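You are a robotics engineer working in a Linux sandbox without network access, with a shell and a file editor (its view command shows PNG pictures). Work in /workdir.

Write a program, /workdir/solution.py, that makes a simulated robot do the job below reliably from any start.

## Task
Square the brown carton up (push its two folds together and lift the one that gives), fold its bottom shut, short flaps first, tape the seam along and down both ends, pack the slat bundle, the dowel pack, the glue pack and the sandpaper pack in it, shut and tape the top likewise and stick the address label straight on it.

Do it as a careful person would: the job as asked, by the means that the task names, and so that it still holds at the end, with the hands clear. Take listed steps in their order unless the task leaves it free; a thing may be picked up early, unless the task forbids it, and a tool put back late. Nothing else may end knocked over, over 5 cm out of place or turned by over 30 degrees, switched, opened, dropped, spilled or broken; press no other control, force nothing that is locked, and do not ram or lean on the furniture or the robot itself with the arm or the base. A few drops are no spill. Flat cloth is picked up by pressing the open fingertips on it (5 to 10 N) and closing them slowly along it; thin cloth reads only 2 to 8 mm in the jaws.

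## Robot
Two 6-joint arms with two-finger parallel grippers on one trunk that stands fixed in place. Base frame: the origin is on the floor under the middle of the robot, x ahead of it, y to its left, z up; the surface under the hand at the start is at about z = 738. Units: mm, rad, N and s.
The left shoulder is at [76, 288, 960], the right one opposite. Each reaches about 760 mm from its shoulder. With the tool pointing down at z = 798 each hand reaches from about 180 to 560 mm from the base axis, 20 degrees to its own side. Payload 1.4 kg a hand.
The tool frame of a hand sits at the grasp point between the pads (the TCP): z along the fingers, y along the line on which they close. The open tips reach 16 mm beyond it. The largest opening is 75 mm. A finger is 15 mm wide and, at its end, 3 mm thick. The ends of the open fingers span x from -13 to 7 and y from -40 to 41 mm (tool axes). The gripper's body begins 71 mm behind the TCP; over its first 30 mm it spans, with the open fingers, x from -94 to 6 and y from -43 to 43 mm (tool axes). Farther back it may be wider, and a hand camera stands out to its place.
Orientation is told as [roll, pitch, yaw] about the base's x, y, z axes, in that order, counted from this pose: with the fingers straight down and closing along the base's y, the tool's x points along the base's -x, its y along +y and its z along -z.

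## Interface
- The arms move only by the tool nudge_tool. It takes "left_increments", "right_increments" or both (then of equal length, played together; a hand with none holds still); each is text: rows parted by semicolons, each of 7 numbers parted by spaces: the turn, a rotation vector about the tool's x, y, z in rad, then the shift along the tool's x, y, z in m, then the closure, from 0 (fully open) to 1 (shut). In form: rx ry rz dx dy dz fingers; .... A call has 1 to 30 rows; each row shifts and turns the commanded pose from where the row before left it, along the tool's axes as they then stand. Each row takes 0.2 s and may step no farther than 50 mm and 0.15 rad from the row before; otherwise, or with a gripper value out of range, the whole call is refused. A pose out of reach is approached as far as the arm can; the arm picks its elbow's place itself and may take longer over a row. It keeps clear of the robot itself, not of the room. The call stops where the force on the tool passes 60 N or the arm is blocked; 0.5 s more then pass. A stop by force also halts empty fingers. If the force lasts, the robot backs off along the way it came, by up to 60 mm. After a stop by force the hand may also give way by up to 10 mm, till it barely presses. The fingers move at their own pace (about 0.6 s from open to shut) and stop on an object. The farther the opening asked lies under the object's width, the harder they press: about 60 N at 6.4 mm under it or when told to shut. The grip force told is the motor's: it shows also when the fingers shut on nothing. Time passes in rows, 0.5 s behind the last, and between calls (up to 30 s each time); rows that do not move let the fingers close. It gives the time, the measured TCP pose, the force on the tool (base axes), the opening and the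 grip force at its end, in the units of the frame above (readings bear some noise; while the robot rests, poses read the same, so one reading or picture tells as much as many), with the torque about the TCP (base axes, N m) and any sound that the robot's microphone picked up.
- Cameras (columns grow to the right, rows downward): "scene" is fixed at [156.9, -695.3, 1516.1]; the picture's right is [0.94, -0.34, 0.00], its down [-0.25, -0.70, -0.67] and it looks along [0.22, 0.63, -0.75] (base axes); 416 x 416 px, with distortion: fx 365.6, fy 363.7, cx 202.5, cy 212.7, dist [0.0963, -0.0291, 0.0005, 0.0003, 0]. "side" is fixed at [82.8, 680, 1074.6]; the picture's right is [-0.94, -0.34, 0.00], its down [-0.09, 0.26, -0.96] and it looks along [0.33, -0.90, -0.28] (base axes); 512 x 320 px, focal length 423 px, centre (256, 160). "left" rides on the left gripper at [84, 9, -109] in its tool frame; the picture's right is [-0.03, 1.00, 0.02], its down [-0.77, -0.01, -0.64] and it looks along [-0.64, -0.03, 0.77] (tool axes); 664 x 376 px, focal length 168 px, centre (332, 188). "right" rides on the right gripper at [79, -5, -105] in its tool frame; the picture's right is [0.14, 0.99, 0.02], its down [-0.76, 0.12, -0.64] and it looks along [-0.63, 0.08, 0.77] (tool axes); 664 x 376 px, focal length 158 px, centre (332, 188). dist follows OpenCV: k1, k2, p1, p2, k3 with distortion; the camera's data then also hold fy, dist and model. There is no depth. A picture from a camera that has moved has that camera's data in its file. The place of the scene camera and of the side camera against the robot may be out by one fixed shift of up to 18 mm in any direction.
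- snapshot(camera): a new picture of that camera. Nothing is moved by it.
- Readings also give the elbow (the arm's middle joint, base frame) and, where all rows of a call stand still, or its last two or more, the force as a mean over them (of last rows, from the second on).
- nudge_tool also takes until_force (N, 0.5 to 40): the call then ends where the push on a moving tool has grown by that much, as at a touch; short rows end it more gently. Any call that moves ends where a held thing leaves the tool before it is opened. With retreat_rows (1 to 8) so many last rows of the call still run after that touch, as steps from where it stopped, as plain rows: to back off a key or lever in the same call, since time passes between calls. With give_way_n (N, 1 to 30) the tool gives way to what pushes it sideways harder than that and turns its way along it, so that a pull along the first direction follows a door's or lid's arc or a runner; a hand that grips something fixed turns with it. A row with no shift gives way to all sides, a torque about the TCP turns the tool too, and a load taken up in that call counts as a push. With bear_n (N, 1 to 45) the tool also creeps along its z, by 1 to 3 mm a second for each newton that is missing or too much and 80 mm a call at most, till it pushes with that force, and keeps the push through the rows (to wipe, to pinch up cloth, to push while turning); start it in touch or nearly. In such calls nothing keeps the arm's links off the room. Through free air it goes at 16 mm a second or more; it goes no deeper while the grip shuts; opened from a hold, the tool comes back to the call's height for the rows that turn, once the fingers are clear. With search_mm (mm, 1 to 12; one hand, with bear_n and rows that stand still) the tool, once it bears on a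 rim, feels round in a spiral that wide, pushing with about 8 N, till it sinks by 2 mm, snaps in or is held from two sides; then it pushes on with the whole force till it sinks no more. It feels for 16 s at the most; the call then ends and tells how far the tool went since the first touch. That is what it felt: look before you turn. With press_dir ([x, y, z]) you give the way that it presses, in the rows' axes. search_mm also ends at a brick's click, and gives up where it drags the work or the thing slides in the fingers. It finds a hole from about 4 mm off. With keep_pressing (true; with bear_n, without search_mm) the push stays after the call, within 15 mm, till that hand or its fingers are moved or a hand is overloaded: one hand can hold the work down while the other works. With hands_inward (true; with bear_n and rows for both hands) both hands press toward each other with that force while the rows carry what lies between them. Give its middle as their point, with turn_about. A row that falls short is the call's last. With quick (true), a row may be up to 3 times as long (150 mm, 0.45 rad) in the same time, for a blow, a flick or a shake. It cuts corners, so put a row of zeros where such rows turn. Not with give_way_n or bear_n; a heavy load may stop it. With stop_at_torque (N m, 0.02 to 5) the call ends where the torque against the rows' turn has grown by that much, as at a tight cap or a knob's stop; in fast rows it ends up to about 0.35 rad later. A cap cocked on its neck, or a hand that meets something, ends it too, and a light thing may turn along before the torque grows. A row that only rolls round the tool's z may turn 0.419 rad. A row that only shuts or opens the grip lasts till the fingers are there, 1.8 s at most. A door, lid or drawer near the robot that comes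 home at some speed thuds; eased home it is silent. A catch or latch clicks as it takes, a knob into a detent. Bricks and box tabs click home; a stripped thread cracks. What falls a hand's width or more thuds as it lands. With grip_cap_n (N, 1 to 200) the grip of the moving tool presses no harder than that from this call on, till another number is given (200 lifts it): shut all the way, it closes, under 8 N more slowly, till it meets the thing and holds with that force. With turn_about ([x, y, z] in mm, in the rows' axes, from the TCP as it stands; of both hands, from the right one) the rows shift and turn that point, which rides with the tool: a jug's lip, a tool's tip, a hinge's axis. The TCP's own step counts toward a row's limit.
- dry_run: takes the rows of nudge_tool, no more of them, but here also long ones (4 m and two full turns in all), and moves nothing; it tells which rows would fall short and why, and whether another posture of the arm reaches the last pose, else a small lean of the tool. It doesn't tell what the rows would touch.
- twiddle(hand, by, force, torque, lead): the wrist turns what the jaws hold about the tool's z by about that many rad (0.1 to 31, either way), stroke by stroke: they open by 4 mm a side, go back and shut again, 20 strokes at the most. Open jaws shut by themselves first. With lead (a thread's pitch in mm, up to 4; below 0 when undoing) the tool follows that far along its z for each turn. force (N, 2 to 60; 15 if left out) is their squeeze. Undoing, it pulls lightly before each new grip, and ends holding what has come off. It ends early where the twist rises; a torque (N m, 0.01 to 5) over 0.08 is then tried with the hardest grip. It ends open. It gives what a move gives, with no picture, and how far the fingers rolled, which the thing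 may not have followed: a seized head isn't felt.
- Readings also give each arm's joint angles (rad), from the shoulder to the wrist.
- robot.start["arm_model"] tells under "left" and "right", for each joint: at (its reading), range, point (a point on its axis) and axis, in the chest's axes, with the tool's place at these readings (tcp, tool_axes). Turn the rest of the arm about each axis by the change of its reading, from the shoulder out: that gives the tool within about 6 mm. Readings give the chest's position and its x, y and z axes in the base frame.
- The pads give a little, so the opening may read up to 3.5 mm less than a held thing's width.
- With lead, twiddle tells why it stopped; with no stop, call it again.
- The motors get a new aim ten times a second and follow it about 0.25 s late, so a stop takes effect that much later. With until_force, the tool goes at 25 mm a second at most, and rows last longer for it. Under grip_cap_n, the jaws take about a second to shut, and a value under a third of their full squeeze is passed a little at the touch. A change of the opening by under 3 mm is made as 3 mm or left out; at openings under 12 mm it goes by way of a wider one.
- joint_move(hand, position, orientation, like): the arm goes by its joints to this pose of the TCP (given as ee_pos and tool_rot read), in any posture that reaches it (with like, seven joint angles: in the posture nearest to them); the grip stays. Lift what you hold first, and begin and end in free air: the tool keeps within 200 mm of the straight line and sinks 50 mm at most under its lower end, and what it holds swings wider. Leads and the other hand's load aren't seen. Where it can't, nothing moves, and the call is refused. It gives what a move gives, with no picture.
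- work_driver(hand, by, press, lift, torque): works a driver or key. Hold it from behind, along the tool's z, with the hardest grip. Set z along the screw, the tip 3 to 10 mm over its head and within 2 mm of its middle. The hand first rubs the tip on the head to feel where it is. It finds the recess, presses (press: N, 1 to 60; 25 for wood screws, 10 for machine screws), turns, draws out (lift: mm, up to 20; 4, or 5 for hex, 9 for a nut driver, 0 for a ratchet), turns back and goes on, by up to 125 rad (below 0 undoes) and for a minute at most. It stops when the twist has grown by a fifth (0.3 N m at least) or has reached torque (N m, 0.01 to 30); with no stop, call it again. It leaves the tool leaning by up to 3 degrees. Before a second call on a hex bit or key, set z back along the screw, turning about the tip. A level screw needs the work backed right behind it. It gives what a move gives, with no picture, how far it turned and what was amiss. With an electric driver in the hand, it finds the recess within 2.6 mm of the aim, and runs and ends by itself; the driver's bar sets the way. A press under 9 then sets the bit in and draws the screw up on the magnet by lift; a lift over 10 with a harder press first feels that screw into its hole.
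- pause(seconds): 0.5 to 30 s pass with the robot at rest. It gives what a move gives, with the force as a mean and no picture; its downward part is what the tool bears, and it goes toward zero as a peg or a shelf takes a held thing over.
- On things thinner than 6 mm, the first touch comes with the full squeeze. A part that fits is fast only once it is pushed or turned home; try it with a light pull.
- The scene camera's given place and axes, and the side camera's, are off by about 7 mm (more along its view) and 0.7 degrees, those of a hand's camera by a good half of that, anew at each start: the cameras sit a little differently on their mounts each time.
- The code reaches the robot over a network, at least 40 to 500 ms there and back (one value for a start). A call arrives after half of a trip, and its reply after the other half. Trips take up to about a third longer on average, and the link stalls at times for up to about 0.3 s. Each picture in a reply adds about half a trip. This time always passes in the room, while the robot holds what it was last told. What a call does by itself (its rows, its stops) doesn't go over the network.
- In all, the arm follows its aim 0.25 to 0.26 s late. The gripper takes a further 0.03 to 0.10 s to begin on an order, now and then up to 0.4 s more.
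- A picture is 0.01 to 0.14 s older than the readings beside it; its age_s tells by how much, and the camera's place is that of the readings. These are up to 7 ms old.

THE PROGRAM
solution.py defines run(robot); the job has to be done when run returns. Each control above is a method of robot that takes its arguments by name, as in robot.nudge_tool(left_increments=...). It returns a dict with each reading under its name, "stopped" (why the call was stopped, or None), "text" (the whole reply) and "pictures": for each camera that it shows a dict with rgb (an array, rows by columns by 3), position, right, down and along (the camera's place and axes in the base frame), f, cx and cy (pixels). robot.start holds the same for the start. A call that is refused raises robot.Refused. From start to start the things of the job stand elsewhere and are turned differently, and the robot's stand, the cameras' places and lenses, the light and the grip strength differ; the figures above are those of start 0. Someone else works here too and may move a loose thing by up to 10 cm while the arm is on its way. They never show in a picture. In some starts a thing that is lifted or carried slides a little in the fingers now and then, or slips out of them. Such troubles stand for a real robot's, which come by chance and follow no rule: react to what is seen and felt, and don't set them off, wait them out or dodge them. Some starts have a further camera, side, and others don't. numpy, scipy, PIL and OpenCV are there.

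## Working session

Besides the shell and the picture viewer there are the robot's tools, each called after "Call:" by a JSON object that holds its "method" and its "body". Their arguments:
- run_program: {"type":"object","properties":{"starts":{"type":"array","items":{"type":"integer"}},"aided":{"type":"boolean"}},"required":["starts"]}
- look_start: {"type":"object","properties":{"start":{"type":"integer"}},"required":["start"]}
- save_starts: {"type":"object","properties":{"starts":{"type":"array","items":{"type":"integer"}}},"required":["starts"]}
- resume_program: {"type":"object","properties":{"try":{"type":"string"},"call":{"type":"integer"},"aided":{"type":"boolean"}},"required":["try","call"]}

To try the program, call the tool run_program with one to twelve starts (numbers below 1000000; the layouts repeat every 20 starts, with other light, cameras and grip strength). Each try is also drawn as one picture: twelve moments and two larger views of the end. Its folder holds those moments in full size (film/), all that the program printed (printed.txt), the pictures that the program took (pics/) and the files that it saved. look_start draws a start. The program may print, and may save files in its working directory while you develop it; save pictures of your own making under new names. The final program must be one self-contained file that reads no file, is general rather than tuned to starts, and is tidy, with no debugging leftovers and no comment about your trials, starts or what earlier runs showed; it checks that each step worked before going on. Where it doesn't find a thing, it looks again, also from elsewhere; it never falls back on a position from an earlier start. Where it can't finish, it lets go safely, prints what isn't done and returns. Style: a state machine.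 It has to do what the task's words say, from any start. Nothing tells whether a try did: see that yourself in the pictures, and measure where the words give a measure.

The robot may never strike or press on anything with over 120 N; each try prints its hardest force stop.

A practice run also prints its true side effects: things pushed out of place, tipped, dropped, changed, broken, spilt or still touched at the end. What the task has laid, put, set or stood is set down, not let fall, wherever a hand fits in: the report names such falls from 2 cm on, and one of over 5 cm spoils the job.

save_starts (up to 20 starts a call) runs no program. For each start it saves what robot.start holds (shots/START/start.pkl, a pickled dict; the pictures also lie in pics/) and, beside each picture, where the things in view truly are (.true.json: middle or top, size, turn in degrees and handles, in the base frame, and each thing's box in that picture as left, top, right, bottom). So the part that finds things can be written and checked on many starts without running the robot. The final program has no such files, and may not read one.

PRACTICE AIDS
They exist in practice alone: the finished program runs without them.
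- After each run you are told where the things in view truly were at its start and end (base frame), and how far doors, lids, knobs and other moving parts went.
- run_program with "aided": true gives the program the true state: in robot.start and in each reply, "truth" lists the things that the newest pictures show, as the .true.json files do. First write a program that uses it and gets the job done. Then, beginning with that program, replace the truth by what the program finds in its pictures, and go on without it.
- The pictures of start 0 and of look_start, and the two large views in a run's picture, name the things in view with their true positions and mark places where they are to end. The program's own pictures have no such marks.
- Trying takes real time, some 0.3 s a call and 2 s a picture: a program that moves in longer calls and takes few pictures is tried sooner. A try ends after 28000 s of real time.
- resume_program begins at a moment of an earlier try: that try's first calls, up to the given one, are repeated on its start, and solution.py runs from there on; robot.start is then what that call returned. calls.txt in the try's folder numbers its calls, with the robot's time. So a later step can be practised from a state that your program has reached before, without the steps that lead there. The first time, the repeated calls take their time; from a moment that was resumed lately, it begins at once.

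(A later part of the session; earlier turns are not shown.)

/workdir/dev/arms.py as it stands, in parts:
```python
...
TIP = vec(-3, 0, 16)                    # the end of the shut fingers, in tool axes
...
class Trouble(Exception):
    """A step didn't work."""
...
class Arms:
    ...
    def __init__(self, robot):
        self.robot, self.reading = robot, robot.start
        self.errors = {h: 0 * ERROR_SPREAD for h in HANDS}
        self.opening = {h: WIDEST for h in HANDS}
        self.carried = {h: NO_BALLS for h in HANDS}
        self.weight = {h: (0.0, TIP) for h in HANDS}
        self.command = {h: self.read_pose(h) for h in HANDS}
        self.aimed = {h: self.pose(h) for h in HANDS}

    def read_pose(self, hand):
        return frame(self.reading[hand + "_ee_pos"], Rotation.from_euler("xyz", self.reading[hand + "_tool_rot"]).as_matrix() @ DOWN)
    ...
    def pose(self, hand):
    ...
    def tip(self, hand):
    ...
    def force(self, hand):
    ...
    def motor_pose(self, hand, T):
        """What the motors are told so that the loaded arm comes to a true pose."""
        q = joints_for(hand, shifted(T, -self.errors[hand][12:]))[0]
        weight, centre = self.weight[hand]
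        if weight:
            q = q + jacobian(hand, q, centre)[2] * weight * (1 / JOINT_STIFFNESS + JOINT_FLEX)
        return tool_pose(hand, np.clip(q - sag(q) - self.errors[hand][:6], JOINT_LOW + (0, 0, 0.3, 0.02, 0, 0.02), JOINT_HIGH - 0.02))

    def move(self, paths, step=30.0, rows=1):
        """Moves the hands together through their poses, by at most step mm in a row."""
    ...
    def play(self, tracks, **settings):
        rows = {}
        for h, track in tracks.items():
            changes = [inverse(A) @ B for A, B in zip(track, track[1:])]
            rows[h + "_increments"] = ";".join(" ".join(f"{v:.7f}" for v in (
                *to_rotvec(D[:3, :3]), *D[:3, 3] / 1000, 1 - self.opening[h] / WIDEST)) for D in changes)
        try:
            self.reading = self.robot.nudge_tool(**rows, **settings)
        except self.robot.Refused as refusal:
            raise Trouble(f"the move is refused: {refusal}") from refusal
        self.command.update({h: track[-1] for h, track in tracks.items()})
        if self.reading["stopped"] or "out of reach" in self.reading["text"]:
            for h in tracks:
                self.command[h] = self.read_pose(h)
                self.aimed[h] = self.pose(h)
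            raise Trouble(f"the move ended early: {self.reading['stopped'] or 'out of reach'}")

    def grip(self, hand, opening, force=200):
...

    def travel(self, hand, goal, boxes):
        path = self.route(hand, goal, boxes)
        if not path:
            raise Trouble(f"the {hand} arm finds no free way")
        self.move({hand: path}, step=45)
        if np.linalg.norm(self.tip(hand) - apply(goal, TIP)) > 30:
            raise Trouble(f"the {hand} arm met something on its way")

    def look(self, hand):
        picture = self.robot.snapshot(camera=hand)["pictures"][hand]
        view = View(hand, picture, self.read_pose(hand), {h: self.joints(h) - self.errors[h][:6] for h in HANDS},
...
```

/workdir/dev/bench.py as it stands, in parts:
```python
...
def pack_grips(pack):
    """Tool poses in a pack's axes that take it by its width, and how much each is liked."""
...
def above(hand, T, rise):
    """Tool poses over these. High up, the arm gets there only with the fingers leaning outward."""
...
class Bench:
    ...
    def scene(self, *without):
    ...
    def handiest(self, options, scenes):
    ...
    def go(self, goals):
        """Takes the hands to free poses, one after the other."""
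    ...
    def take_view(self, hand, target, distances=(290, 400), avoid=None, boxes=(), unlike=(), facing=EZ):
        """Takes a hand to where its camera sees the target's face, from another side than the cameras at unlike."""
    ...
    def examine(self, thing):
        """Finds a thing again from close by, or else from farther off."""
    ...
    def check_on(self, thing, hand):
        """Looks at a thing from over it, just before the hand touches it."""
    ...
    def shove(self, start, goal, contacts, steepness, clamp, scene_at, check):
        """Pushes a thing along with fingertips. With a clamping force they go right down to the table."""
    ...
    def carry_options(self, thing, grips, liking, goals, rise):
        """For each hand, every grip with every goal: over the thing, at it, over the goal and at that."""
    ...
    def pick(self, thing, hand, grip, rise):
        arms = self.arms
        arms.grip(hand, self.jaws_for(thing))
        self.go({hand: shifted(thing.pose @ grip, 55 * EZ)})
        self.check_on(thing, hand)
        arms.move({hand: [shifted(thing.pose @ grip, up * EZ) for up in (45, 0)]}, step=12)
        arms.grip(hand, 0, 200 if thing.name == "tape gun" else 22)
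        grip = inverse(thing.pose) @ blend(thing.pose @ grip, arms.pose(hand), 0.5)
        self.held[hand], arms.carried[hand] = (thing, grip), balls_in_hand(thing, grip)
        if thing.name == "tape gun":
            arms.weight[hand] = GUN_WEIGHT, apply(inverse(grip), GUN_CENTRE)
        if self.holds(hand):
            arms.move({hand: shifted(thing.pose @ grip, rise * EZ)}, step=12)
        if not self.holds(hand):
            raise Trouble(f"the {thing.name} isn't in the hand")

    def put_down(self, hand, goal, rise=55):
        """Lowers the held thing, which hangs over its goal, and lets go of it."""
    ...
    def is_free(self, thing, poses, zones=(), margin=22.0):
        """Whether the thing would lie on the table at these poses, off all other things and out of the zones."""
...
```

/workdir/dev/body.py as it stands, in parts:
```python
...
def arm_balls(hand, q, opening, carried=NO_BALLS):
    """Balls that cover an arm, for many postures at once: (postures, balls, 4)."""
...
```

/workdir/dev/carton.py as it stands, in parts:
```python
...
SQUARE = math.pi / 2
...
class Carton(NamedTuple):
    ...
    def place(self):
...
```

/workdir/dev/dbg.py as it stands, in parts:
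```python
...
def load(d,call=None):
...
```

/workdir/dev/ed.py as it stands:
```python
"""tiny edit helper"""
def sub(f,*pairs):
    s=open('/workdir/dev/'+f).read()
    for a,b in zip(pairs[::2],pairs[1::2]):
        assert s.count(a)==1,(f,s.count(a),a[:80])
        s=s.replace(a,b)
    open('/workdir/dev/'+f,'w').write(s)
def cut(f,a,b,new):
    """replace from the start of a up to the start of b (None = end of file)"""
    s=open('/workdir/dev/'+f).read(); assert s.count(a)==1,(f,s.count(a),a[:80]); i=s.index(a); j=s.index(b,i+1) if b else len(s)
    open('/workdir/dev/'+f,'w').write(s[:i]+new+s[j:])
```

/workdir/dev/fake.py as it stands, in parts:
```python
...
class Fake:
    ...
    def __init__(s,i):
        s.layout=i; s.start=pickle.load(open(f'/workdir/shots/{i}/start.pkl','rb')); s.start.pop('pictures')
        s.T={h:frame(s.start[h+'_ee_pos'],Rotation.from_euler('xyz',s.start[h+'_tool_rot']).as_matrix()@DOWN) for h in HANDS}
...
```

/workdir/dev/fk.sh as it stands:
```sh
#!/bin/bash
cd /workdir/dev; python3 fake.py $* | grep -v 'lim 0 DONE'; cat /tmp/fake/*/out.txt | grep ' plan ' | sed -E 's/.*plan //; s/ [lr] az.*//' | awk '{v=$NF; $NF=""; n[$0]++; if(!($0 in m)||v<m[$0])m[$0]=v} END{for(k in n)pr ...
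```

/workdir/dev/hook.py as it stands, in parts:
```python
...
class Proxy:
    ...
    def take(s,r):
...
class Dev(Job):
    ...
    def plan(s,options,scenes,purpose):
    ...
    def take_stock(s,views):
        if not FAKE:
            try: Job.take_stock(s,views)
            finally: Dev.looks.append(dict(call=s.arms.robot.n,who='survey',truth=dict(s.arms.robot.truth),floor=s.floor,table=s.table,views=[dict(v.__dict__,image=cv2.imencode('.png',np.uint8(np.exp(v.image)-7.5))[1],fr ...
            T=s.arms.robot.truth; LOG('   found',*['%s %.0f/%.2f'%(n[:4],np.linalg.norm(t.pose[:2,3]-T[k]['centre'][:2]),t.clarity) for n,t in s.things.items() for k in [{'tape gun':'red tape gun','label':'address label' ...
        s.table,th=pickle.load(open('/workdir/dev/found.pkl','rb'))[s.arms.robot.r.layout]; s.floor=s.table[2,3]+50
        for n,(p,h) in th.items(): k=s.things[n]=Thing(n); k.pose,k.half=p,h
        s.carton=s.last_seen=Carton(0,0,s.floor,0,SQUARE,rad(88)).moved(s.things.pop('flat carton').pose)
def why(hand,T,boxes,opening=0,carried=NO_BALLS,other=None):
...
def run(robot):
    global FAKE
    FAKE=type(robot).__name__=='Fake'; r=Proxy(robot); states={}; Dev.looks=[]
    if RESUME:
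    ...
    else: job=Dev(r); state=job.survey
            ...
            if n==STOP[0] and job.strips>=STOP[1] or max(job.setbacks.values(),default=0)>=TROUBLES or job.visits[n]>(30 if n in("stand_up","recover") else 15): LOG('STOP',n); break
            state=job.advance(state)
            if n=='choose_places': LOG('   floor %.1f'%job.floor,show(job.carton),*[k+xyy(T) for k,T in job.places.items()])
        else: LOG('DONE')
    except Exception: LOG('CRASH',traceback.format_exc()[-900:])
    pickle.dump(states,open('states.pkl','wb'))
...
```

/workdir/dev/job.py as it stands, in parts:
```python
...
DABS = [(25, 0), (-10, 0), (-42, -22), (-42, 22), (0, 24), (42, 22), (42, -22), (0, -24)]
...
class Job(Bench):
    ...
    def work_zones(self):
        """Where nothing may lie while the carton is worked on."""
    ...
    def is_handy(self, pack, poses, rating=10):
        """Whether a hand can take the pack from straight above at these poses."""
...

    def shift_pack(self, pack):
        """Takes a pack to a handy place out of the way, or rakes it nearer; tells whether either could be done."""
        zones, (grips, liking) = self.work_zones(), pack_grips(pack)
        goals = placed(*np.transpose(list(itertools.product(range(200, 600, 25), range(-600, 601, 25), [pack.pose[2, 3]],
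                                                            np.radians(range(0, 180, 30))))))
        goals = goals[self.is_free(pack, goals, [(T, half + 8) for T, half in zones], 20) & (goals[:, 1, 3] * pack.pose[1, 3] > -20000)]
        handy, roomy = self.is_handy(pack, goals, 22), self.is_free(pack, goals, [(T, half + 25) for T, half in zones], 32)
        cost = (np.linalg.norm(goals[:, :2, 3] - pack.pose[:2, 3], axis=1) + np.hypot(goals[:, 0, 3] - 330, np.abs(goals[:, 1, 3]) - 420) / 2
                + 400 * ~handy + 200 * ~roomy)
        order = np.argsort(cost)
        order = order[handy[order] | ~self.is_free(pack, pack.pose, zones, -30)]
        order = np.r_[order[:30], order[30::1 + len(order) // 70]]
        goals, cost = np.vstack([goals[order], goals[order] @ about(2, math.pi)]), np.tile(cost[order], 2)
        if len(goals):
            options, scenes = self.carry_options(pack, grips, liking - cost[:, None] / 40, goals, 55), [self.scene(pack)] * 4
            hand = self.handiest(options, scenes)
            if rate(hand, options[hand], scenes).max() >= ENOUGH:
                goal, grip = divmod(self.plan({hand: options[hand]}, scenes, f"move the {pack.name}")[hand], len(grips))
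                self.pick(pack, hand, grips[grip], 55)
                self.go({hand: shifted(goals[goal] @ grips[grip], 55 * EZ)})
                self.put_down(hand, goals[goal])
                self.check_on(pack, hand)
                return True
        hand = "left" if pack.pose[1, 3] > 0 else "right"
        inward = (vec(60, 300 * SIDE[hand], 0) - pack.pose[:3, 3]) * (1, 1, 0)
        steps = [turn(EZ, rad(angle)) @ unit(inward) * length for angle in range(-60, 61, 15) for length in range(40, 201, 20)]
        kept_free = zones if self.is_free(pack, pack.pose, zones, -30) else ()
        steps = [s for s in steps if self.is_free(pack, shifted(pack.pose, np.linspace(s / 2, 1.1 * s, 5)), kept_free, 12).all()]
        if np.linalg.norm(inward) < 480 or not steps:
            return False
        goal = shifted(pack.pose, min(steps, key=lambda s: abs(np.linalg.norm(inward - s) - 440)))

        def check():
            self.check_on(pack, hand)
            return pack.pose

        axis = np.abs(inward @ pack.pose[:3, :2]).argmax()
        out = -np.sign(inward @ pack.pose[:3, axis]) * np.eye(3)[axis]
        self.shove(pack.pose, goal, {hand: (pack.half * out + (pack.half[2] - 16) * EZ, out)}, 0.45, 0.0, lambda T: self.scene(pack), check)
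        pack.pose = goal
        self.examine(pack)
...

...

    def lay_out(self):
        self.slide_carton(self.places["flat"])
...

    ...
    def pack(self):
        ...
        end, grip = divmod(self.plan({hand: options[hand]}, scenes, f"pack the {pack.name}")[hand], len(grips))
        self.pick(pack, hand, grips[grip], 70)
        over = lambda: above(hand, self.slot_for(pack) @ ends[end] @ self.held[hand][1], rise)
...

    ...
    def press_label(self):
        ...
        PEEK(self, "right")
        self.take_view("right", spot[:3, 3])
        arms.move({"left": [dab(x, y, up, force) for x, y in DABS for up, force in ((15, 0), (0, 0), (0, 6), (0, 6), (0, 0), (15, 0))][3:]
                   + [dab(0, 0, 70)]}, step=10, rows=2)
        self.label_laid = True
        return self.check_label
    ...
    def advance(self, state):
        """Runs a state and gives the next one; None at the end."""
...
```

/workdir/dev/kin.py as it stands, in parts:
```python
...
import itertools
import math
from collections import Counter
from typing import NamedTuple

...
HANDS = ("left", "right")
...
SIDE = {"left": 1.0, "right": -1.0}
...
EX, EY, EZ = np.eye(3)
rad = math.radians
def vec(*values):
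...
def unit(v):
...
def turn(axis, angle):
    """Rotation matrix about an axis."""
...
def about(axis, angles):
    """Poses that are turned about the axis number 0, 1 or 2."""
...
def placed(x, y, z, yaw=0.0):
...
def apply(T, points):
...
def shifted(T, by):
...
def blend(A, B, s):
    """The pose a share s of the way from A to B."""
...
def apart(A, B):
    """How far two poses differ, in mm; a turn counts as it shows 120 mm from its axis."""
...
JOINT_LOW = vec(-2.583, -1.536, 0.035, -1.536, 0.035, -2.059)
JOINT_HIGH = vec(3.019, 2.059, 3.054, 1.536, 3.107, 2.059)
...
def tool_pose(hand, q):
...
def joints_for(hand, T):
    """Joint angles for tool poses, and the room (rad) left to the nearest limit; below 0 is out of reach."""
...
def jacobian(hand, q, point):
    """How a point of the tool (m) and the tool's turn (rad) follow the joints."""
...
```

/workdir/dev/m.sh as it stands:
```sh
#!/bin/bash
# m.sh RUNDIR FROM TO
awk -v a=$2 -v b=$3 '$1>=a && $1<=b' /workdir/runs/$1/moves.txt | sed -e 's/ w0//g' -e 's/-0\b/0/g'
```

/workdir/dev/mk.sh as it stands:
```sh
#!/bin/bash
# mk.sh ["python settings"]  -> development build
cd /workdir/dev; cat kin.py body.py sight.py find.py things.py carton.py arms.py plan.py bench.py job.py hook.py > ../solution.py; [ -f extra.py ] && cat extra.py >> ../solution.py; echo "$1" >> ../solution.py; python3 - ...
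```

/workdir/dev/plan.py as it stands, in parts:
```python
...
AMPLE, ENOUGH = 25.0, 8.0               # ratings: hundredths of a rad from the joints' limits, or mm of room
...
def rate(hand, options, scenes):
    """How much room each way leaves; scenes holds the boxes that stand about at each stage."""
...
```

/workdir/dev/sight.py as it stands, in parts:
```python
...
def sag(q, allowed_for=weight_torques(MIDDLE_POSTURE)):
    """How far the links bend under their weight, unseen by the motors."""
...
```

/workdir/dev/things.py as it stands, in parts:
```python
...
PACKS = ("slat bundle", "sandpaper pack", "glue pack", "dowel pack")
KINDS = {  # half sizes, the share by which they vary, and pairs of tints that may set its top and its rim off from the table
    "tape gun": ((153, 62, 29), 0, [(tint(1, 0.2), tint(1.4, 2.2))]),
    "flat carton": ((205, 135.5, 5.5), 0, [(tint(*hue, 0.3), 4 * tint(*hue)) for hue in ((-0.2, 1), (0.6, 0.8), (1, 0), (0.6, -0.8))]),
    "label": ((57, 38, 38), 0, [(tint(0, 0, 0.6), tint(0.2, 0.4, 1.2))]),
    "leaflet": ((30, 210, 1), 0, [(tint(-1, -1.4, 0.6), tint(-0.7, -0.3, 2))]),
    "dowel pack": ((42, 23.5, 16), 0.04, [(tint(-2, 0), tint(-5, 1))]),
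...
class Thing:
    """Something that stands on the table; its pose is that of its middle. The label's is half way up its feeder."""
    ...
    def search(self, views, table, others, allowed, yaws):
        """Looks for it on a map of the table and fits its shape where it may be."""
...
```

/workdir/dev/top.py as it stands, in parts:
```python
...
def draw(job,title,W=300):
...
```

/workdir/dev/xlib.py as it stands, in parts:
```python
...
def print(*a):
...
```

```bash
cd /workdir/dev; cat body.py; sed -n '/^def joints_for/,/^def jacobian/p;/^JOINT_LOW/,/^$/p;/^def leaning/,$p' kin.py; ./m.sh 070_start73 381 383;  ./m.sh 070_start73 448 454; ./m.sh 070_start73 545 546;  ./m.sh 070_start50 1029 1037; ls ../runs/070_start73/pics | sed -n '1,3p'; grep -c . ../runs/070_start73/calls.txt
```

```text
# ---------------------------------------------------------------- the robot's shape
def _rod(a, b, r0, r1, n):
    return [[*(np.array(a) + (np.array(b) - a) * s), r0 + (r1 - r0) * s] for s in np.linspace(0, 1, n)]


# Balls (x, y, z, radius) in tool axes.
FINGER_BALLS = np.array([[-3, 0, 10, 6], [-5, 0, -4, 9], [-6, 0, -22, 12], [-28, 0, -24, 11], [-10, 0, -46, 17],
                         [-38, 0, -48, 16], [-62, 0, -56, 13]], float)
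HAND_BALLS = np.array([[x, y, -86, 22] for x in (-12, -44, -76) for y in (-22, 22)]
                      + _rod((-44, 0, -115), (-44, 0, -175), 34, 38, 3)
                      + _rod((5, 0, -135), (55, 0, -128), 12, 12, 3) + [[84, 0, -114, 24]], float)
NO_BALLS = np.zeros((0, 4))
TRUNK = [(frame((45, 0, 426)), vec(122, 442, 426)), (frame((-40, 0, 1300)), vec(45, 45, 450))]


class Solid(NamedTuple):
    """A box that not even the fingertips may touch."""
    pose: np.ndarray
    half: np.ndarray


def arm_balls(hand, q, opening, carried=NO_BALLS):
    """Balls that cover an arm, for many postures at once: (postures, balls, 4)."""
    q = np.atleast_2d(q)
    zero = np.zeros(len(q))
    out = np.stack([np.cos(q[:, 0]), np.sin(q[:, 0]), zero], 1)
    across = np.stack([-out[:, 1], out[:, 0], zero], 1)
    along = lambda lean: np.sin(lean)[:, None] * out + np.cos(lean)[:, None] * EZ
    shoulder = vec(60, -300, 960) + 20 * out
    elbow = shoulder + UPPER_ARM * along(q[:, 1])
    knee = elbow + 75 * along(q[:, 1] + q[:, 2] - 0.9)
    wrist = elbow + FOREARM * along(q[:, 1] + q[:, 2] - FOREARM_BEND)
    lean = q[:, 1:4].sum(1)
    link, x0 = along(lean), along(lean + math.pi / 2)
    c5, s5, c6, s6 = (f(q[:, j:j + 1]) for j in (4, 5) for f in (np.cos, np.sin))
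    y0, z = s5 * across - c5 * link, c5 * across + s5 * link
    axes = np.stack([c6 * x0 + s6 * y0, c6 * y0 - s6 * x0, z], 1)
    finger = FINGER_BALLS + np.maximum(opening / 2 + 7 - FINGER_BALLS[:, 3:], 0) * (0, 1, 0, 0)
    local = np.vstack([carried, finger, finger * (1, -1, 1, 1), HAND_BALLS])
    places = [(wrist + WRIST_LINK * link)[:, None] + (local[:, :3] - WRIST_IN_TOOL) @ axes]
    radii = [local[:, 3]]
    for a, b, n, r in ((wrist + WRIST_LINK * link - 70 * x0, wrist, 2, 39), (wrist, knee, 5, 36), (elbow, shoulder, 6, 42)):
        places.append(a[:, None] + (b - a)[:, None] * np.linspace(0, 1, n)[None, :, None])
        radii.append(np.full(n, float(r)))
    places = np.concatenate(places, 1) * (1, -SIDE[hand], 1)
    return np.concatenate([places, np.broadcast_to(np.concatenate(radii)[None, :, None], places.shape[:2] + (1,))], 2)


def gap_to_box(balls, pose, half):
    """Distance of each ball from a box; below 0 inside it."""
    d = np.abs(pose[:3, :3].T @ (balls[..., :3] - pose[:3, 3]).reshape(-1, 3).T) - half[:, None]
    return (np.sqrt((np.maximum(d, 0) ** 2).sum(0)) + np.minimum(d.max(0), 0)).reshape(balls.shape[:-1]) - balls[..., 3]


def gap_to_boxes(balls, boxes, plenty=80.0):
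    """Least distance of the balls from the boxes, for each posture."""
    gap, lowest = np.full(len(balls), plenty), (balls[..., 2] - balls[..., 3]).min(0)
    low, high = (balls[..., :3] - balls[..., 3:]).min((0, 1)), (balls[..., :3] + balls[..., 3:]).max((0, 1))
    for pose, half in boxes:
        extent = np.abs(pose[:3, :3]) @ half + plenty
        if (low < pose[:3, 3] + extent).all() and (high > pose[:3, 3] - extent).all():
            gap = np.minimum(gap, gap_to_box(balls[:, lowest < pose[2, 3] + extent[2]], pose, half).min(1))
    return gap


def gap_between(a, b):
    """Least distance between two sets of balls, for each posture."""
    squares = (a[..., :3] ** 2).sum(-1)[..., None] + (b[..., :3] ** 2).sum(-1)[:, None] - 2 * a[..., :3] @ b[..., :3].swapaxes(1, 2)
    return ((np.sqrt(np.abs(squares)) - b[:, None, :, 3]).min(2) - a[..., 3]).min(1)


def gap_to_self(hand, balls):
    """Least distance of an arm from the trunk, and of its hand from its own upper arm."""
    foot = np.broadcast_to(vec(60, 300 * SIDE[hand], 900, 55), (len(balls), 1, 4))
    return np.minimum(gap_between(balls[:, :-13], np.concatenate([balls[:, -6:], foot], 1)), gap_to_boxes(balls[:, :-3], TRUNK))


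def find_path(start, goal, gap, margin):
    """Postures from start to goal that keep clear, by two trees that grow toward each other; None if there is none."""
    low, high = JOINT_LOW + (0, 0, 0.4, 0.03, 0.2, 0.03), JOINT_HIGH - (0, 0, 0.03, 0.03, 0.2, 0.03)
    ends = np.array([start, goal])
    end_gaps = np.minimum(gap(ends) - 3, margin)

    def free(a, b):
        q = np.linspace(a, b, int(np.abs(a - b).max() / 0.03) + 2)
        from_ends = np.abs(q[:, None] - ends).max(-1)
        return (gap(q) >= np.minimum(margin, (end_gaps + 70 * from_ends).min(1))).all()

    path = [start, goal] if free(start, goal) else None
    trees, rng = ([[start]], [[goal]]), np.random.default_rng(0)
    for attempt in range(1500):
        if path:
            break
        tree, other = trees[attempt % 2], trees[1 - attempt % 2]
        q = np.clip(start + rng.random() * (goal - start) + rng.normal(size=6) * rng.uniform(0.1, 0.9), low, high)
        branch = min(tree, key=lambda b: np.abs(b[-1] - q).sum())
        q = branch[-1] + (q - branch[-1]) * min(1.0, 0.5 / np.abs(q - branch[-1]).max())
        if free(branch[-1], q):
            tree.append(branch + [q])
            meet = min(other, key=lambda b: np.abs(b[-1] - q).sum())
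            if free(q, meet[-1]):
                path = (tree[-1] + meet[::-1])[::1 if attempt % 2 == 0 else -1]
    if path and len(path) > 2:
        path = [q for a, b in zip(path, path[1:]) for q in np.linspace(a, b, 4, endpoint=False)] + [goal]
        for _ in range(60):
            i, j = sorted(rng.choice(len(path), 2, replace=False))
            if free(path[i], path[j]):
                path[i:j + 1] = np.linspace(path[i], path[j], j - i + 1)
    return path
JOINT_LOW = vec(-2.583, -1.536, 0.035, -1.536, 0.035, -2.059)
JOINT_HIGH = vec(3.019, 2.059, 3.054, 1.536, 3.107, 2.059)
MIRROR = np.diag([1.0, -1.0, 1.0, 1.0])

def joints_for(hand, T):
    """Joint angles for tool poses, and the room (rad) left to the nearest limit; below 0 is out of reach."""
    T = MIRROR @ T @ MIRROR if hand == "left" else np.asarray(T)
    w = T[..., :3, :3] @ WRIST_IN_TOOL + T[..., :3, 3] - (60, -300, 960)
    q1 = np.arctan2(w[..., 1], w[..., 0])
    c, s = np.cos(q1)[..., None], np.sin(q1)[..., None]
    out, across = c * T[..., 0, :3] + s * T[..., 1, :3], c * T[..., 1, :3] - s * T[..., 0, :3]
    lean = np.arctan2(out[..., 2], T[..., 2, 2]) % (2 * math.pi)
    q5 = np.arccos(np.clip(across[..., 2], -1, 1))
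    q6 = np.arctan2(across[..., 0], across[..., 1])
    r = np.hypot(w[..., 0], w[..., 1]) - 20 - WRIST_LINK * np.sin(lean)
    z = w[..., 2] - WRIST_LINK * np.cos(lean)
    cos_bend = (r * r + z * z - UPPER_ARM ** 2 - FOREARM ** 2) / (2 * UPPER_ARM * FOREARM)
    bend = np.arccos(np.clip(cos_bend, -1, 1))
    q2 = np.arctan2(r, z) - np.arctan2(FOREARM * np.sin(bend), UPPER_ARM + FOREARM * np.cos(bend))
    q3 = bend + FOREARM_BEND
    q = np.stack([q1, q2, q3, lean - q2 - q3, q5, q6], -1)
    return q, np.minimum(2.0 * (0.99 - cos_bend), np.minimum(q - JOINT_LOW, JOINT_HIGH - q).min(-1))


JOINT_STIFFNESS = vec(80, 80, 80, 10, 10, 10)       # N m / rad


def jacobian(hand, q, point):
def leaning(hand, T, force, point=(0, 0, 0), torque=(0, 0, 0)):
    """The command with which the soft arm stands at T while it exerts a force at a point of the tool."""
    q = joints_for(hand, T)[0]
    return tool_pose(hand, q + jacobian(hand, q, point).T @ np.r_[force, torque] / JOINT_STIFFNESS)
381 l [353 74 195] e[-4 -3 -31] F[1 -1 0] | r [419 -58 223] e[1 1 -4] F[-1 -1 0]
383 l [369 138 231] e[-4 -4 -31] F[0 0 -1]
449 l [497 48 146] e[-5 -3 -27] F[0 0 1] | r [325 -16 243] e[3 -2 -6] F[0 0 -2]
450 l [476 113 192] e[-3 -4 -32] F[1 0 -1]
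452 l [475 157 201] e[-6 -5 -26] F[-2 0 1]
453 r [277 -31 268] e[3 -1 -6] F[0 -1 -1]
454 l [476 115 194] e[-4 -2 -30] F[2 1 -1]
545 l [352 173 184] e[-6 -3 -30] F[0 0 -1] | r [384 -134 208] e[2 1 -6] F[0 0 -1]
546 l [263 100 294] e[-2 -2 -30] F[1 0 0]
1029 l [338 -11 110] e[8 -22 22] F[-1 1 7]
1030 l [338 -10 110] e[8 -22 22] F[0 -1 6] | r [368 -59 118] e[1 5 4] F[0 0 -1] w12
1031 l [338 -10 110] e[8 -22 22] F[-1 -1 6] | r [379 -89 118] e[0 6 4] F[-2 1 0] w12
1033 l [338 -10 110] e[8 -22 22] F[-1 0 5] | r [389 -128 209] e[1 5 -2] F[0 -1 -1] w12
1034 l [381 -65 110] e[36 -39 -65] F[1 0 3]
1035 l [375 -66 119] e[0 0 0] F[1 -1 0]
1037 r [389 -128 209] e[0 0 0] F[-1 0 0] w12
000_left.json
000_left.png
000_right.json
1199
```

```bash
cd /workdir/dev; grep -h 'out of reach,' ../runs/0*/out.txt ../runs/0*/printed.txt 2>/dev/null | sed 's/.*as far as the arm can: //' | cut -c1-200 | sort | uniq | awk 'NR%3==0' | head -8; sed -n '1034,1037p' ../runs/070_start50/calls.txt | cut -c1-60; ./m.sh 070_start50 1039 1047 | cut -c1-50; ./m.sh 070_start75 77 83 | cut -c1-50
```

```text
row 1 (row 1: the arm would meet the robot's body; short by 20.0 mm and 0.0 rad)"]
row 1 (row 1: the arm would meet the robot's body; short by 6.0 mm and 0.017 rad)"]
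row 16 (row 16: joint 4 at its end (1 is at the shoulder); short by 19.0 mm and 0.07 rad)']
row 2 (row 2: the arm would meet the robot's body; short by 4.0 mm and 0.0 rad)
row 3 (row 3: the arm would meet the robot's body; short by 23.0 mm and 0.0 rad)"]
row 8 (row 8: joint 4 at its end (1 is at the shoulder); short by 12.0 mm and 0.017 rad)']
1034 2249.3 s nudge_tool
1035 2252.3 s nudge_tool
1036 2252.6 s snapshot
1037 2253.7 s nudge_tool
1039 r [389 -128 209] e[0 0 0] F[1 0 -1] w12
1040 r [389 -128 208] e[0 -1 0] F[0 0 0] w37
1041 l [376 -25 162] e[1 -1 1] F[2 -1 0]
1042 r [357 -161 245] e[2 2 2] F[0 0 0] w37
1043 l [318 101 223] e[0 -1 -1] F[0 -1 0]
1045 r [478 -102 177] e[-3 -1 6] F[0 0 0] w37
1047 l [328 37 175] e[-3 16 0] F[1 -1 1]
77 l [418 270 70] e[0 1 0] F[1 0 0]
78 l [417 270 70] e[-1 1 0] F[0 0 0] w25
79 l [384 248 112] e[-1 0 -3] F[0 1 0] w25
80 r [475 -256 187] e[2 -1 -6] F[2 0 0] w67
81 l [399 17 135] e[1 3 1] F[-3 2 0] w25
83 r [493 -254 141] e[3 0 2] F[1 0 0] w67
```

```bash
cd /workdir/dev; head -16 kin.py; python3 - <<'E'
from ed import *
sub('kin.py','import math\n','import math\nimport re\n')
sub('arms.py','''        self.command.update({h: track[-1] for h, track in tracks.items()})
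        if self.reading["stopped"] or "out of reach" in self.reading["text"]:
            for h in tracks:
                self.command[h] = self.read_pose(h)
                self.aimed[h] = self.pose(h)
            raise Trouble(f"the move ended early: {self.reading['stopped'] or 'out of reach'}")
''','''        stopped, short_row = self.reading["stopped"], re.search(r"out of reach.*?(\\d+)", self.reading["text"])
        for h, track in tracks.items():
            self.command[h] = track[:int(short_row[1]) + 1][-1] if short_row else self.read_pose(h) if stopped else track[-1]
        if stopped or short_row:
            for h in tracks:
                self.aimed[h], self.rests[h] = self.pose(h), 1
            raise Trouble(f"the move ended early: {stopped or 'out of reach'}")
''',
'''        self.aimed = {h: self.pose(h) for h in HANDS}
''','''        self.aimed = {h: self.pose(h) for h in HANDS}
        self.rests = {h: math.inf for h in HANDS}
''',
'''    def travel(self, hand, goal, boxes):
''','''    def travel(self, hand, goal, boxes):
        """Goes through free air. After a move that ended early the command is in doubt, and the next places of rest tell it."""
''',
'''        self.move({hand: path}, step=45)
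        if np.linalg.norm(self.tip(hand) - apply(goal, TIP)) > 30:''','''        self.move({hand: path}, step=45)
        if self.rests[hand] < 15 and not self.weight[hand][0] and np.linalg.norm(self.force(hand)) < 4:
            self.rests[hand] += 0.7
            self.command[hand] = blend(self.command[hand], self.read_pose(hand), 1 / self.rests[hand])
            self.move({hand: goal})
        if np.linalg.norm(self.tip(hand) - apply(goal, TIP)) > 30:''')
sub('job.py','''        self.take_view("right", spot[:3, 3])
        arms.move({"left": [dab(x, y, up, force) for x, y in DABS for up, force in ((15, 0), (0, 0), (0, 6), (0, 6), (0, 0), (15, 0))][3:]
                   + [dab(0, 0, 70)]}, step=10, rows=2)
''','''        dabs = [dab(x, y, up, force) for x, y in DABS for up, force in ((15, 0), (0, 0), (0, 6), (0, 6), (0, 0), (15, 0))][3:] + [dab(0, 0, 70)]
        self.take_view("right", spot[:3, 3], avoid=arm_balls("left", joints_for("left", np.array(dabs[::3]))[0], 0).reshape(1, -1, 4))
        arms.move({"left": dabs}, step=10, rows=2)
''')
cut('job.py','    def shift_pack(self, pack):','    def lay_out(self):','''    def shift_pack(self, pack):
        """Takes a pack to a handy place out of the way, or rakes it nearer; tells whether either could be done."""
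        in_the_way = not self.is_free(pack, pack.pose, self.work_zones(), -30)
        return self.carry_aside(pack, in_the_way, 20) or self.rake(pack, in_the_way) or self.carry_aside(pack, in_the_way, 6)

    def carry_aside(self, pack, anywhere, margin):
        zones, (grips, liking) = self.work_zones(), pack_grips(pack)
        goals = placed(*np.transpose(list(itertools.product(range(200, 660, 20), range(-640, 641, 20), [pack.pose[2, 3]],
                                                            np.radians(range(0, 180, 20))))))
        goals = goals[self.is_free(pack, goals, [(T, half + 8) for T, half in zones], margin) & (goals[:, 1, 3] * pack.pose[1, 3] > -20000)
                      & (np.hypot(goals[:, 0, 3] - 60, np.abs(goals[:, 1, 3]) - 300) < 590)]
        if not len(goals):
            return False
        handy, roomy = self.is_handy(pack, goals, 22), self.is_free(pack, goals, [(T, half + 25) for T, half in zones], 32)
        offsets = (np.unique(goals[:, :3, 3], axis=0) - goals[:, None, :3, 3]) @ goals[:, :3, :2]
        share_of_room = (np.abs(offsets) < pack.half[:2] + 45).all(-1).mean(1)
        cost = (np.linalg.norm(goals[:, :2, 3] - pack.pose[:2, 3], axis=1) + np.hypot(goals[:, 0, 3] - 330, np.abs(goals[:, 1, 3]) - 420) / 2
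                + 400 * ~handy + 200 * ~roomy + 600 * share_of_room)
        order = np.argsort(cost)
        order = order[handy[order] | anywhere]
        order = np.r_[order[:20], order[20::1 + len(order) // 80]]
        if not len(order):
            return False
        goals, cost = np.vstack([goals[order], goals[order] @ about(2, math.pi)]), np.tile(cost[order], 2)
        options, scenes = self.carry_options(pack, grips, liking - cost[:, None] / 40, goals, 55), [self.scene(pack)] * 4
        hand = self.handiest(options, scenes)
        if rate(hand, options[hand], scenes).max() < ENOUGH:
            return False
        goal, grip = divmod(self.plan({hand: options[hand]}, scenes, f"move the {pack.name}")[hand], len(grips))
        self.pick(pack, hand, grips[grip], 55)
        self.go({hand: shifted(goals[goal] @ grips[grip], 55 * EZ)})
        self.put_down(hand, goals[goal])
        self.visits[pack.name] += 3
        self.check_on(pack, hand)
        return True

    def rake(self, pack, anywhere):
        hand = "left" if pack.pose[1, 3] > 0 else "right"
        inward = (vec(60, 300 * SIDE[hand], 0) - pack.pose[:3, 3]) * (1, 1, 0)
        steps = [turn(EZ, rad(angle)) @ unit(inward) * length for angle in range(-60, 61, 15) for length in range(40, 201, 20)]
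        zones = () if anywhere else self.work_zones()
        steps = [s for s in steps if self.is_free(pack, shifted(pack.pose, np.linspace(s / 2, 1.1 * s, 5)), zones, 12).all()]
        if np.linalg.norm(inward) < 480 or not steps:
            return False
        goal = shifted(pack.pose, min(steps, key=lambda s: abs(np.linalg.norm(inward - s) - 440)))

        def check():
            self.check_on(pack, hand)
            return pack.pose

        axis = np.abs(inward @ pack.pose[:3, :2]).argmax()
        out = -np.sign(inward @ pack.pose[:3, axis]) * np.eye(3)[axis]
        self.shove(pack.pose, goal, {hand: (pack.half * out + (pack.half[2] - 16) * EZ, out)}, 0.45, 0.0, lambda T: self.scene(pack), check)
        pack.pose = goal
        self.visits[pack.name] += 1
        self.examine(pack)
        return True

    def clear_space(self):
        """Takes the packs out of the carton's way, and brings in those that would be hard to reach past it."""
        zones = self.work_zones()
        packs = [self.things[name] for name in PACKS]
        laid_out = abs(self.carton.shear) < rad(75) or apart(self.carton.place(), self.places["flat"]) < 28
        in_the_way = [pack for pack in packs if self.visits[pack.name] < 10 and not self.is_free(pack, pack.pose, zones, -30)]
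        far_off = [pack for pack in packs if laid_out and self.visits[pack.name] < 3 and not self.is_handy(pack, pack.pose[None])]
        if any(self.shift_pack(pack) for pack in in_the_way + far_off):
            return self.clear_space
        return self.square if laid_out else self.lay_out

''')
sub('hook.py','''        s.table,th=pickle.load(open('/workdir/dev/found.pkl','rb'))[s.arms.robot.r.layout]; s.floor=s.table[2,3]+50
        for n,(p,h) in th.items(): k=s.things[n]=Thing(n); k.pose,k.half=p,h
''','''        F=pickle.load(open('/workdir/dev/found.pkl','rb')); N=s.arms.robot.r.layout; s.table,th=F[N%20]; s.floor=s.table[2,3]+50; rng=np.random.default_rng(N)
        D=np.eye(4) if N<20 else placed(*rng.uniform(-4,4,2),0) if N<1000 else placed(400+rng.uniform(-25,25),rng.uniform(-40,40),0,rad(rng.uniform(-8,8)))@placed(-400,0,0); s.table=D@s.table
        for n,(p,h) in th.items():
            k=s.things[n]=Thing(n); k.pose,k.half=D@p,h
            if N>=20 and n in PACKS[1:]: k.half=vec(*KINDS[n][0])*rng.uniform(.95,1.07); k.pose[2,3]=s.floor+k.half[2]
''',
'''            state=job.advance(state)
''','''            state=job.advance(state)
            if FAKE and os.environ.get('PACKS') and state==job.fold_short:
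                job.carton=job.carton._replace(other_flaps=SQUARE,shear=0.); state=None if job.packed else job.pack
''')
sub('fake.py',"shots/{i}/","shots/{i%20}/")
E
./mk.sh; time PACKS=1 python3 fake.py $(seq 20 59) | grep -v 'lim 0 DONE'
```

```text
import contextlib
import itertools
import math
from collections import Counter
from typing import NamedTuple

import numpy as np
import cv2
from scipy.spatial.distance import cdist
from scipy.spatial.transform import Rotation

# ---------------------------------------------------------------- geometry
HANDS = ("left", "right")
OTHER = {"left": "right", "right": "left"}
SIDE = {"left": 1.0, "right": -1.0}
DOWN = np.diag([-1.0, 1.0, -1.0])
21 == pack call 163 t 0 cpu 10 lim 2 DONE
27 == pack call 178 t 0 cpu 10 lim 3 DONE
41 == pack call 163 t 0 cpu 10 lim 2 DONE
47 == pack call 178 t 0 cpu 11 lim 3 DONE
real	3m51.301s
user	7m5.658s
sys	0m20.473s
```

```bash
cd /workdir/dev; grep -B2 -A1 '!!' /tmp/fake/21/out.txt /tmp/fake/27/out.txt | cut -c1-150; for i in $(seq 20 59); do echo -n "$(grep -c '== clear_space' /tmp/fake/$i/out.txt)/$(grep -c '== pack' /tmp/fake/$i/out.txt) "; done; git -C /workdir status 2>/dev/null | head -1; grep -c carry_aside job.py; grep -c rests arms.py
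```

```text
/tmp/fake/21/out.txt-== pack call 150 t 0 cpu 10
/tmp/fake/21/out.txt-   150 plan pack the dowel pack 33 l az0 tilt0 cam[-8 -6 0]
/tmp/fake/21/out.txt:   >> 158 !! limit left [0.78, 1.02, 0.55, 1.52, 1.64, -0.35]
/tmp/fake/21/out.txt:   >> 161 !! limit left [0.78, 1.02, 0.55, 1.52, 1.64, -0.35]
/tmp/fake/21/out.txt-== pack call 163 t 0 cpu 10
--
/tmp/fake/27/out.txt-== clear_space call 68 t 0 cpu 5
/tmp/fake/27/out.txt-== square call 68 t 0 cpu 5
/tmp/fake/27/out.txt:!! limit left [-0.35, 1.22, 0.89, 1.54, 0.87, -0.72]
/tmp/fake/27/out.txt:   >> 101 !! limit left [-0.35, 1.22, 0.89, 1.52, 0.87, -0.72]
/tmp/fake/27/out.txt:   >> 105 !! limit left [-0.33, 1.16, 0.92, 1.52, 0.88, -0.76]
/tmp/fake/27/out.txt-== square call 106 t 0 cpu 6
6/5 5/5 6/5 6/5 7/5 5/5 6/5 6/5 6/5 6/5 5/5 6/6 6/5 6/5 7/6 6/6 6/5 6/6 6/5 5/5 6/5 5/5 6/5 6/5 6/5 5/5 6/5 6/5 6/5 7/6 6/5 6/6 6/5 6/5 6/6 6/6 6/5 6/6 6/5 5/5 2
5
```

```bash
cd /workdir/dev; (python3 sets.py; python3 f1.py) 2>&1 | tail -20 | cut -c1-170
```

```text
63
time 16
tape gun 63 med -0.1 -0.2 -0.0 0.0 sd 1.6 1.8 0.6 0.0 q 0.84 min 0.49 rival 0.70 14 contrast min 0.16
flat carton 63 med 0.9 -2.1 0.3 0.0 sd 1.8 1.2 0.2 0.0 q 1.07 min 0.67 rival 0.22 070_start61 contrast min 0.08
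label 63 med -1.9 -1.1 0.0 0.0 sd 1.8 2.0 0.5 0.0 q 1.11 min 0.85 rival 0.00 0 contrast min 0.43
leaflet 35 med 28.1 -1.9 0.1 0.0 sd 4.2 2.2 0.4 0.0 q 0.57 min 0.34 rival 0.26 13 contrast min 0.09
dowel pack 63 med 0.1 0.8 -0.2 -0.3 sd 2.0 1.6 0.5 0.7 q 0.91 min 0.67 rival 0.39 060_start41 contrast min 0.28
sandpaper pack 63 med 0.6 1.5 -0.1 0.1 sd 1.7 1.6 0.3 0.9 q 0.90 min 0.58 rival 0.15 14 contrast min 0.12
slat bundle 63 med -0.5 1.0 -0.1 0.5 sd 1.6 1.4 0.3 0.9 q 0.61 min 0.32 rival 0.41 060_start42 contrast min 0.32
glue pack 63 med -0.3 0.4 -0.1 -0.4 sd 2.1 1.7 0.4 0.9 q 0.77 min 0.40 rival 0.63 1 contrast min 0.38
```

```bash
cd /workdir/dev; ./fk.sh | cut -c1-900; ./mk.sh "TROUBLES=4"
```

```text
1 == withdraw call 645 t 0 cpu 36 lim 2 DONE
2 == recover call 420 t 0 cpu 23 lim 2 STOP recover
4 == withdraw call 648 t 0 cpu 36 lim 2 DONE
7 == withdraw call 668 t 0 cpu 37 lim 3 DONE
crease a flap 156/17; push it along 175/13; fold the flaps 176/9; pack the slat bundle 60/31; tape the seam 78/11; take the label 19/41; move the slat bundle 60/30; press the label 19/17; pack the glue pack 60/33; move the glue pack 58/31; turn the carton over 20/32; move the carton 135/20; move the dowel pack 63/16; move the sandpaper pack 50/39; pack the dowel pack 60/13; pack the sandpaper pack 60/36; move the tape gun 29/29; 
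```

```bash
cd /workdir/dev; tail -9 /tmp/fake/2/out.txt | cut -c1-190; grep -B2 '!!' /tmp/fake/{2,4}/out.txt | cut -c1-130; cat > /tmp/d1.py <<'E'
import sys; sys.path.insert(0,'/workdir/dev')
from top import *
ims=[draw(load(r),str(r),500) for r in(2,)]
cv2.imwrite('/workdir/pics/z.png',ims[0])
E
python3 /tmp/d1.py
```

```text
== pack call 405 t 0 cpu 22
   405 plan pack the glue pack 47 l az-80 tilt15 cam[-2 10 -3]
== pack call 416 t 0 cpu 22
   417 plan pack the dowel pack 17 r az2 tilt19 cam[-7 -7 -3]
   >> 419 !! limit right [-0.04, 1.11, 0.41, 1.12, 1.57, -1.05]
   >> 420 !! limit right [-0.2, 1.35, 0.34, 1.22, 1.49, -0.92]
TROUBLE 420 pack the right arm met something on its way 17 pick>go>travel
== recover call 420 t 0 cpu 23
STOP recover
/tmp/fake/2/out.txt-== pack call 416 t 0 cpu 22
/tmp/fake/2/out.txt-   417 plan pack the dowel pack 17 r az2 tilt19 cam[-7 -7 -3]
/tmp/fake/2/out.txt:   >> 419 !! limit right [-0.04, 1.11, 0.41, 1.12, 1.57, -1.05]
/tmp/fake/2/out.txt:   >> 420 !! limit right [-0.2, 1.35, 0.34, 1.22, 1.49, -0.92]
--
/tmp/fake/4/out.txt-== pack call 408 t 0 cpu 22
/tmp/fake/4/out.txt-   408 plan pack the dowel pack 13 l az-18 tilt19 cam[-9 -4 -3]
/tmp/fake/4/out.txt:   >> 413 !! limit left [-0.21, 1.25, 0.4, 1.2, 1.41, 0.19]
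/tmp/fake/4/out.txt:   >> 414 !! limit left [-0.15, 1.2, 0.43, 1.19, 1.41, 0.14]
```

View /workdir/pics/z.png

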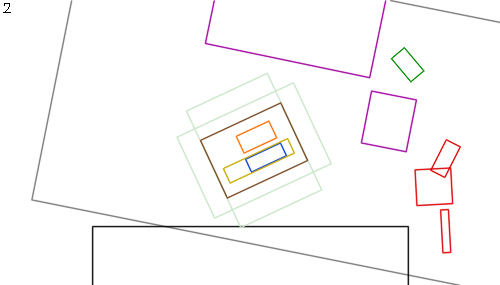

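```bash
cd /workdir/dev; python3 - <<'E'
from ed import *
sub('job.py','self.carry_aside(pack, in_the_way, 20) or self.rake(pack, in_the_way) or self.carry_aside(pack, in_the_way, 6)',
 'self.carry_aside(pack, in_the_way, 20, 540) or self.rake(pack, in_the_way) or self.carry_aside(pack, in_the_way, 6, 570)',
 'def carry_aside(self, pack, anywhere, margin):','def carry_aside(self, pack, anywhere, margin, reach):','- 300) < 590)]','- 300) < reach)]',
 'self.go({hand: shifted(goals[goal] @ grips[grip], 55 * EZ)})','self.go({hand: above(hand, goals[goal] @ grips[grip], 55)})',
 'self.pick(pack, hand, grips[grip], 70)','self.pick(pack, hand, grips[grip], 55)')
sub('bench.py','self.go({hand: shifted(thing.pose @ grip, 55 * EZ)})','self.go({hand: above(hand, thing.pose @ grip, 55)})',
 '[shifted(thing.pose @ grip, up * EZ) for up in (45, 0)]','[above(hand, thing.pose @ grip, up) for up in (45, 0)]',
 'arms.move({hand: shifted(thing.pose @ grip, rise * EZ)}, step=12)','arms.move({hand: above(hand, thing.pose @ grip, rise)}, step=12)')
E
./mk.sh; PACKS=1 python3 fake.py $(seq 0 39) $(seq 1000 1039) | grep -v 'lim 0 DONE'
```

```text
1 == pack call 160 t 0 cpu 11 lim 2 DONE
7 == pack call 179 t 0 cpu 10 lim 3 DONE
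21 == pack call 161 t 0 cpu 10 lim 2 DONE
27 == pack call 179 t 0 cpu 10 lim 3 DONE
1004 == pack call 178 t 0 cpu 10 lim 3 DONE
1005 == pack call 164 t 0 cpu 12 lim 3 DONE
1007 == pack call 177 t 0 cpu 10 lim 3 DONE
1010 == pack call 170 t 0 cpu 10 lim 3 DONE
1021 == recover call 140 t 0 cpu 11 lim 0 STOP recover
1023 == pack call 176 t 0 cpu 15 lim 3 DONE
1027 == pack call 175 t 0 cpu 9 lim 3 DONE
1034 == recover call 54 t 0 cpu 4 lim 0 STOP recover
```

```bash
cd /workdir/dev; for i in 1021 1034; do tail -7 /tmp/fake/$i/out.txt | head -5 | cut -c1-150; done; grep -h -m1 '!!' /tmp/fake/{1004,1005,1010,1023}/out.txt; sed -i 's/in(2,)\]/in(1021,1034)]/; s/ims\[0\]/np.hstack(ims)/' /tmp/d1.py; python3 /tmp/d1.py
```

```text
   116 plan pack the sandpaper pack 45 l az80 tilt15 cam[-2 -10 -3]
== pack call 129 t 0 cpu 10
   129 plan pack the glue pack 47 l az-0 tilt15 cam[-10 0 -3]
== pack call 140 t 0 cpu 10
TROUBLE 140 pack there is no room to pack the dowel pack 7 plan>plan
== clear_space call 44 t 0 cpu 2
   44 plan move the dowel pack 43 r az0 tilt0 cam[2 -10 0]
== clear_space call 54 t 0 cpu 2
== lay_out call 54 t 0 cpu 2
TROUBLE 54 lay_out there is no room to push it along 7 slide_carton>shove>plan>plan
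!! limit left [-0.35, 1.21, 0.89, 1.56, 0.87, -0.72]
!! limit left [-0.68, 1.23, 0.86, 1.71, 1.01, -0.96]
!! limit left [-0.35, 1.22, 0.89, 1.54, 0.87, -0.72]
!! limit left [-0.72, 1.13, 1.02, 1.63, 0.98, -0.92]
```

View /workdir/pics/z.png

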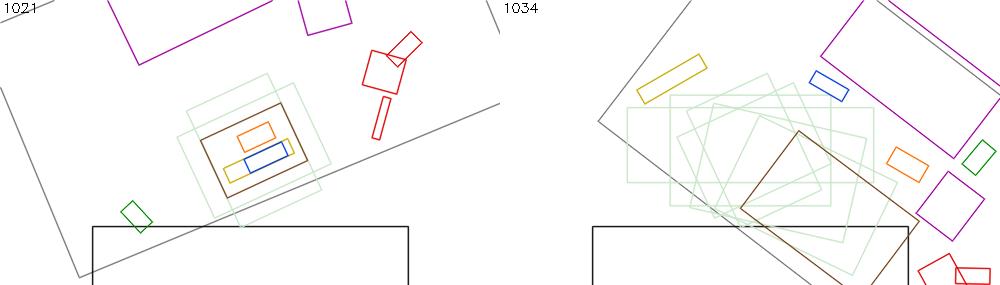

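```bash
cd /workdir/dev; python3 - <<'E'
from ed import *
sub('arms.py','np.clip(q - sag(q) - self.errors[hand][:6], JOINT_LOW + (0, 0, 0.3, 0.02, 0, 0.02), JOINT_HIGH - 0.02))','within_limits(hand, q - sag(q) - self.errors[hand][:6]))')
sub('kin.py','def leaning(','''def within_limits(hand, q):
    """A posture that the arm can take. Where a joint is at its end, the first three keep the tool in its place."""
    clipped = lambda q: np.clip(q, JOINT_LOW + (0, 0, 0.3, 0.02, 0, 0.02), JOINT_HIGH - 0.02)
    miss, J = (tool_pose(hand, q) - tool_pose(hand, clipped(q)))[:3, 3] / 1000, jacobian(hand, q, (0, 0, 0))[:3, :3]
    return clipped(q + np.r_[np.linalg.solve(J.T @ J + 1e-3 * np.eye(3), J.T @ miss), 0, 0, 0])


def leaning(''')
E
./mk.sh; sed -n '/^def jacobian/,/^def within/p' kin.py; python3 - <<'E'
from dbg import *
for q in (vec(-0.68,1.23,0.86,1.71,1.01,-0.96),vec(-0.2,1.35,0.2,1.22,1.49,-0.92)):
    w=within_limits('left',q); print(np.round(w,2).tolist(),(tool_pose('left',w)-tool_pose('left',q))[:3,3])
E
python3 fake.py 2 7; ./mk.sh "TROUBLES=4"
```

```text
def jacobian(hand, q, point):
    """How a point of the tool (m) and the tool's turn (rad) follow the joints."""
    T = tool_pose(hand, q)
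    J = np.zeros((6, 6))
    for j in range(6):
        Tj = tool_pose(hand, q + 1e-5 * np.eye(6)[j])
        W = (Tj[:3, :3] @ T[:3, :3].T) / 1e-5
        J[:, j] = [*((apply(Tj, point) - apply(T, point)) / 1e-2), W[2, 1], W[0, 2], W[1, 0]]
    return J


def within_limits(hand, q):
[-0.68, 1.09, 1.09, 1.52, 1.01, -0.96] [-3 -3 -4]
[-0.2, 1.36, 0.34, 1.22, 1.49, -0.92] [-27 -5 -45]
7 == withdraw call 669 t 0 cpu 40 lim 3 DONE
2 == withdraw call 676 t 0 cpu 41 lim 0 DONE
```

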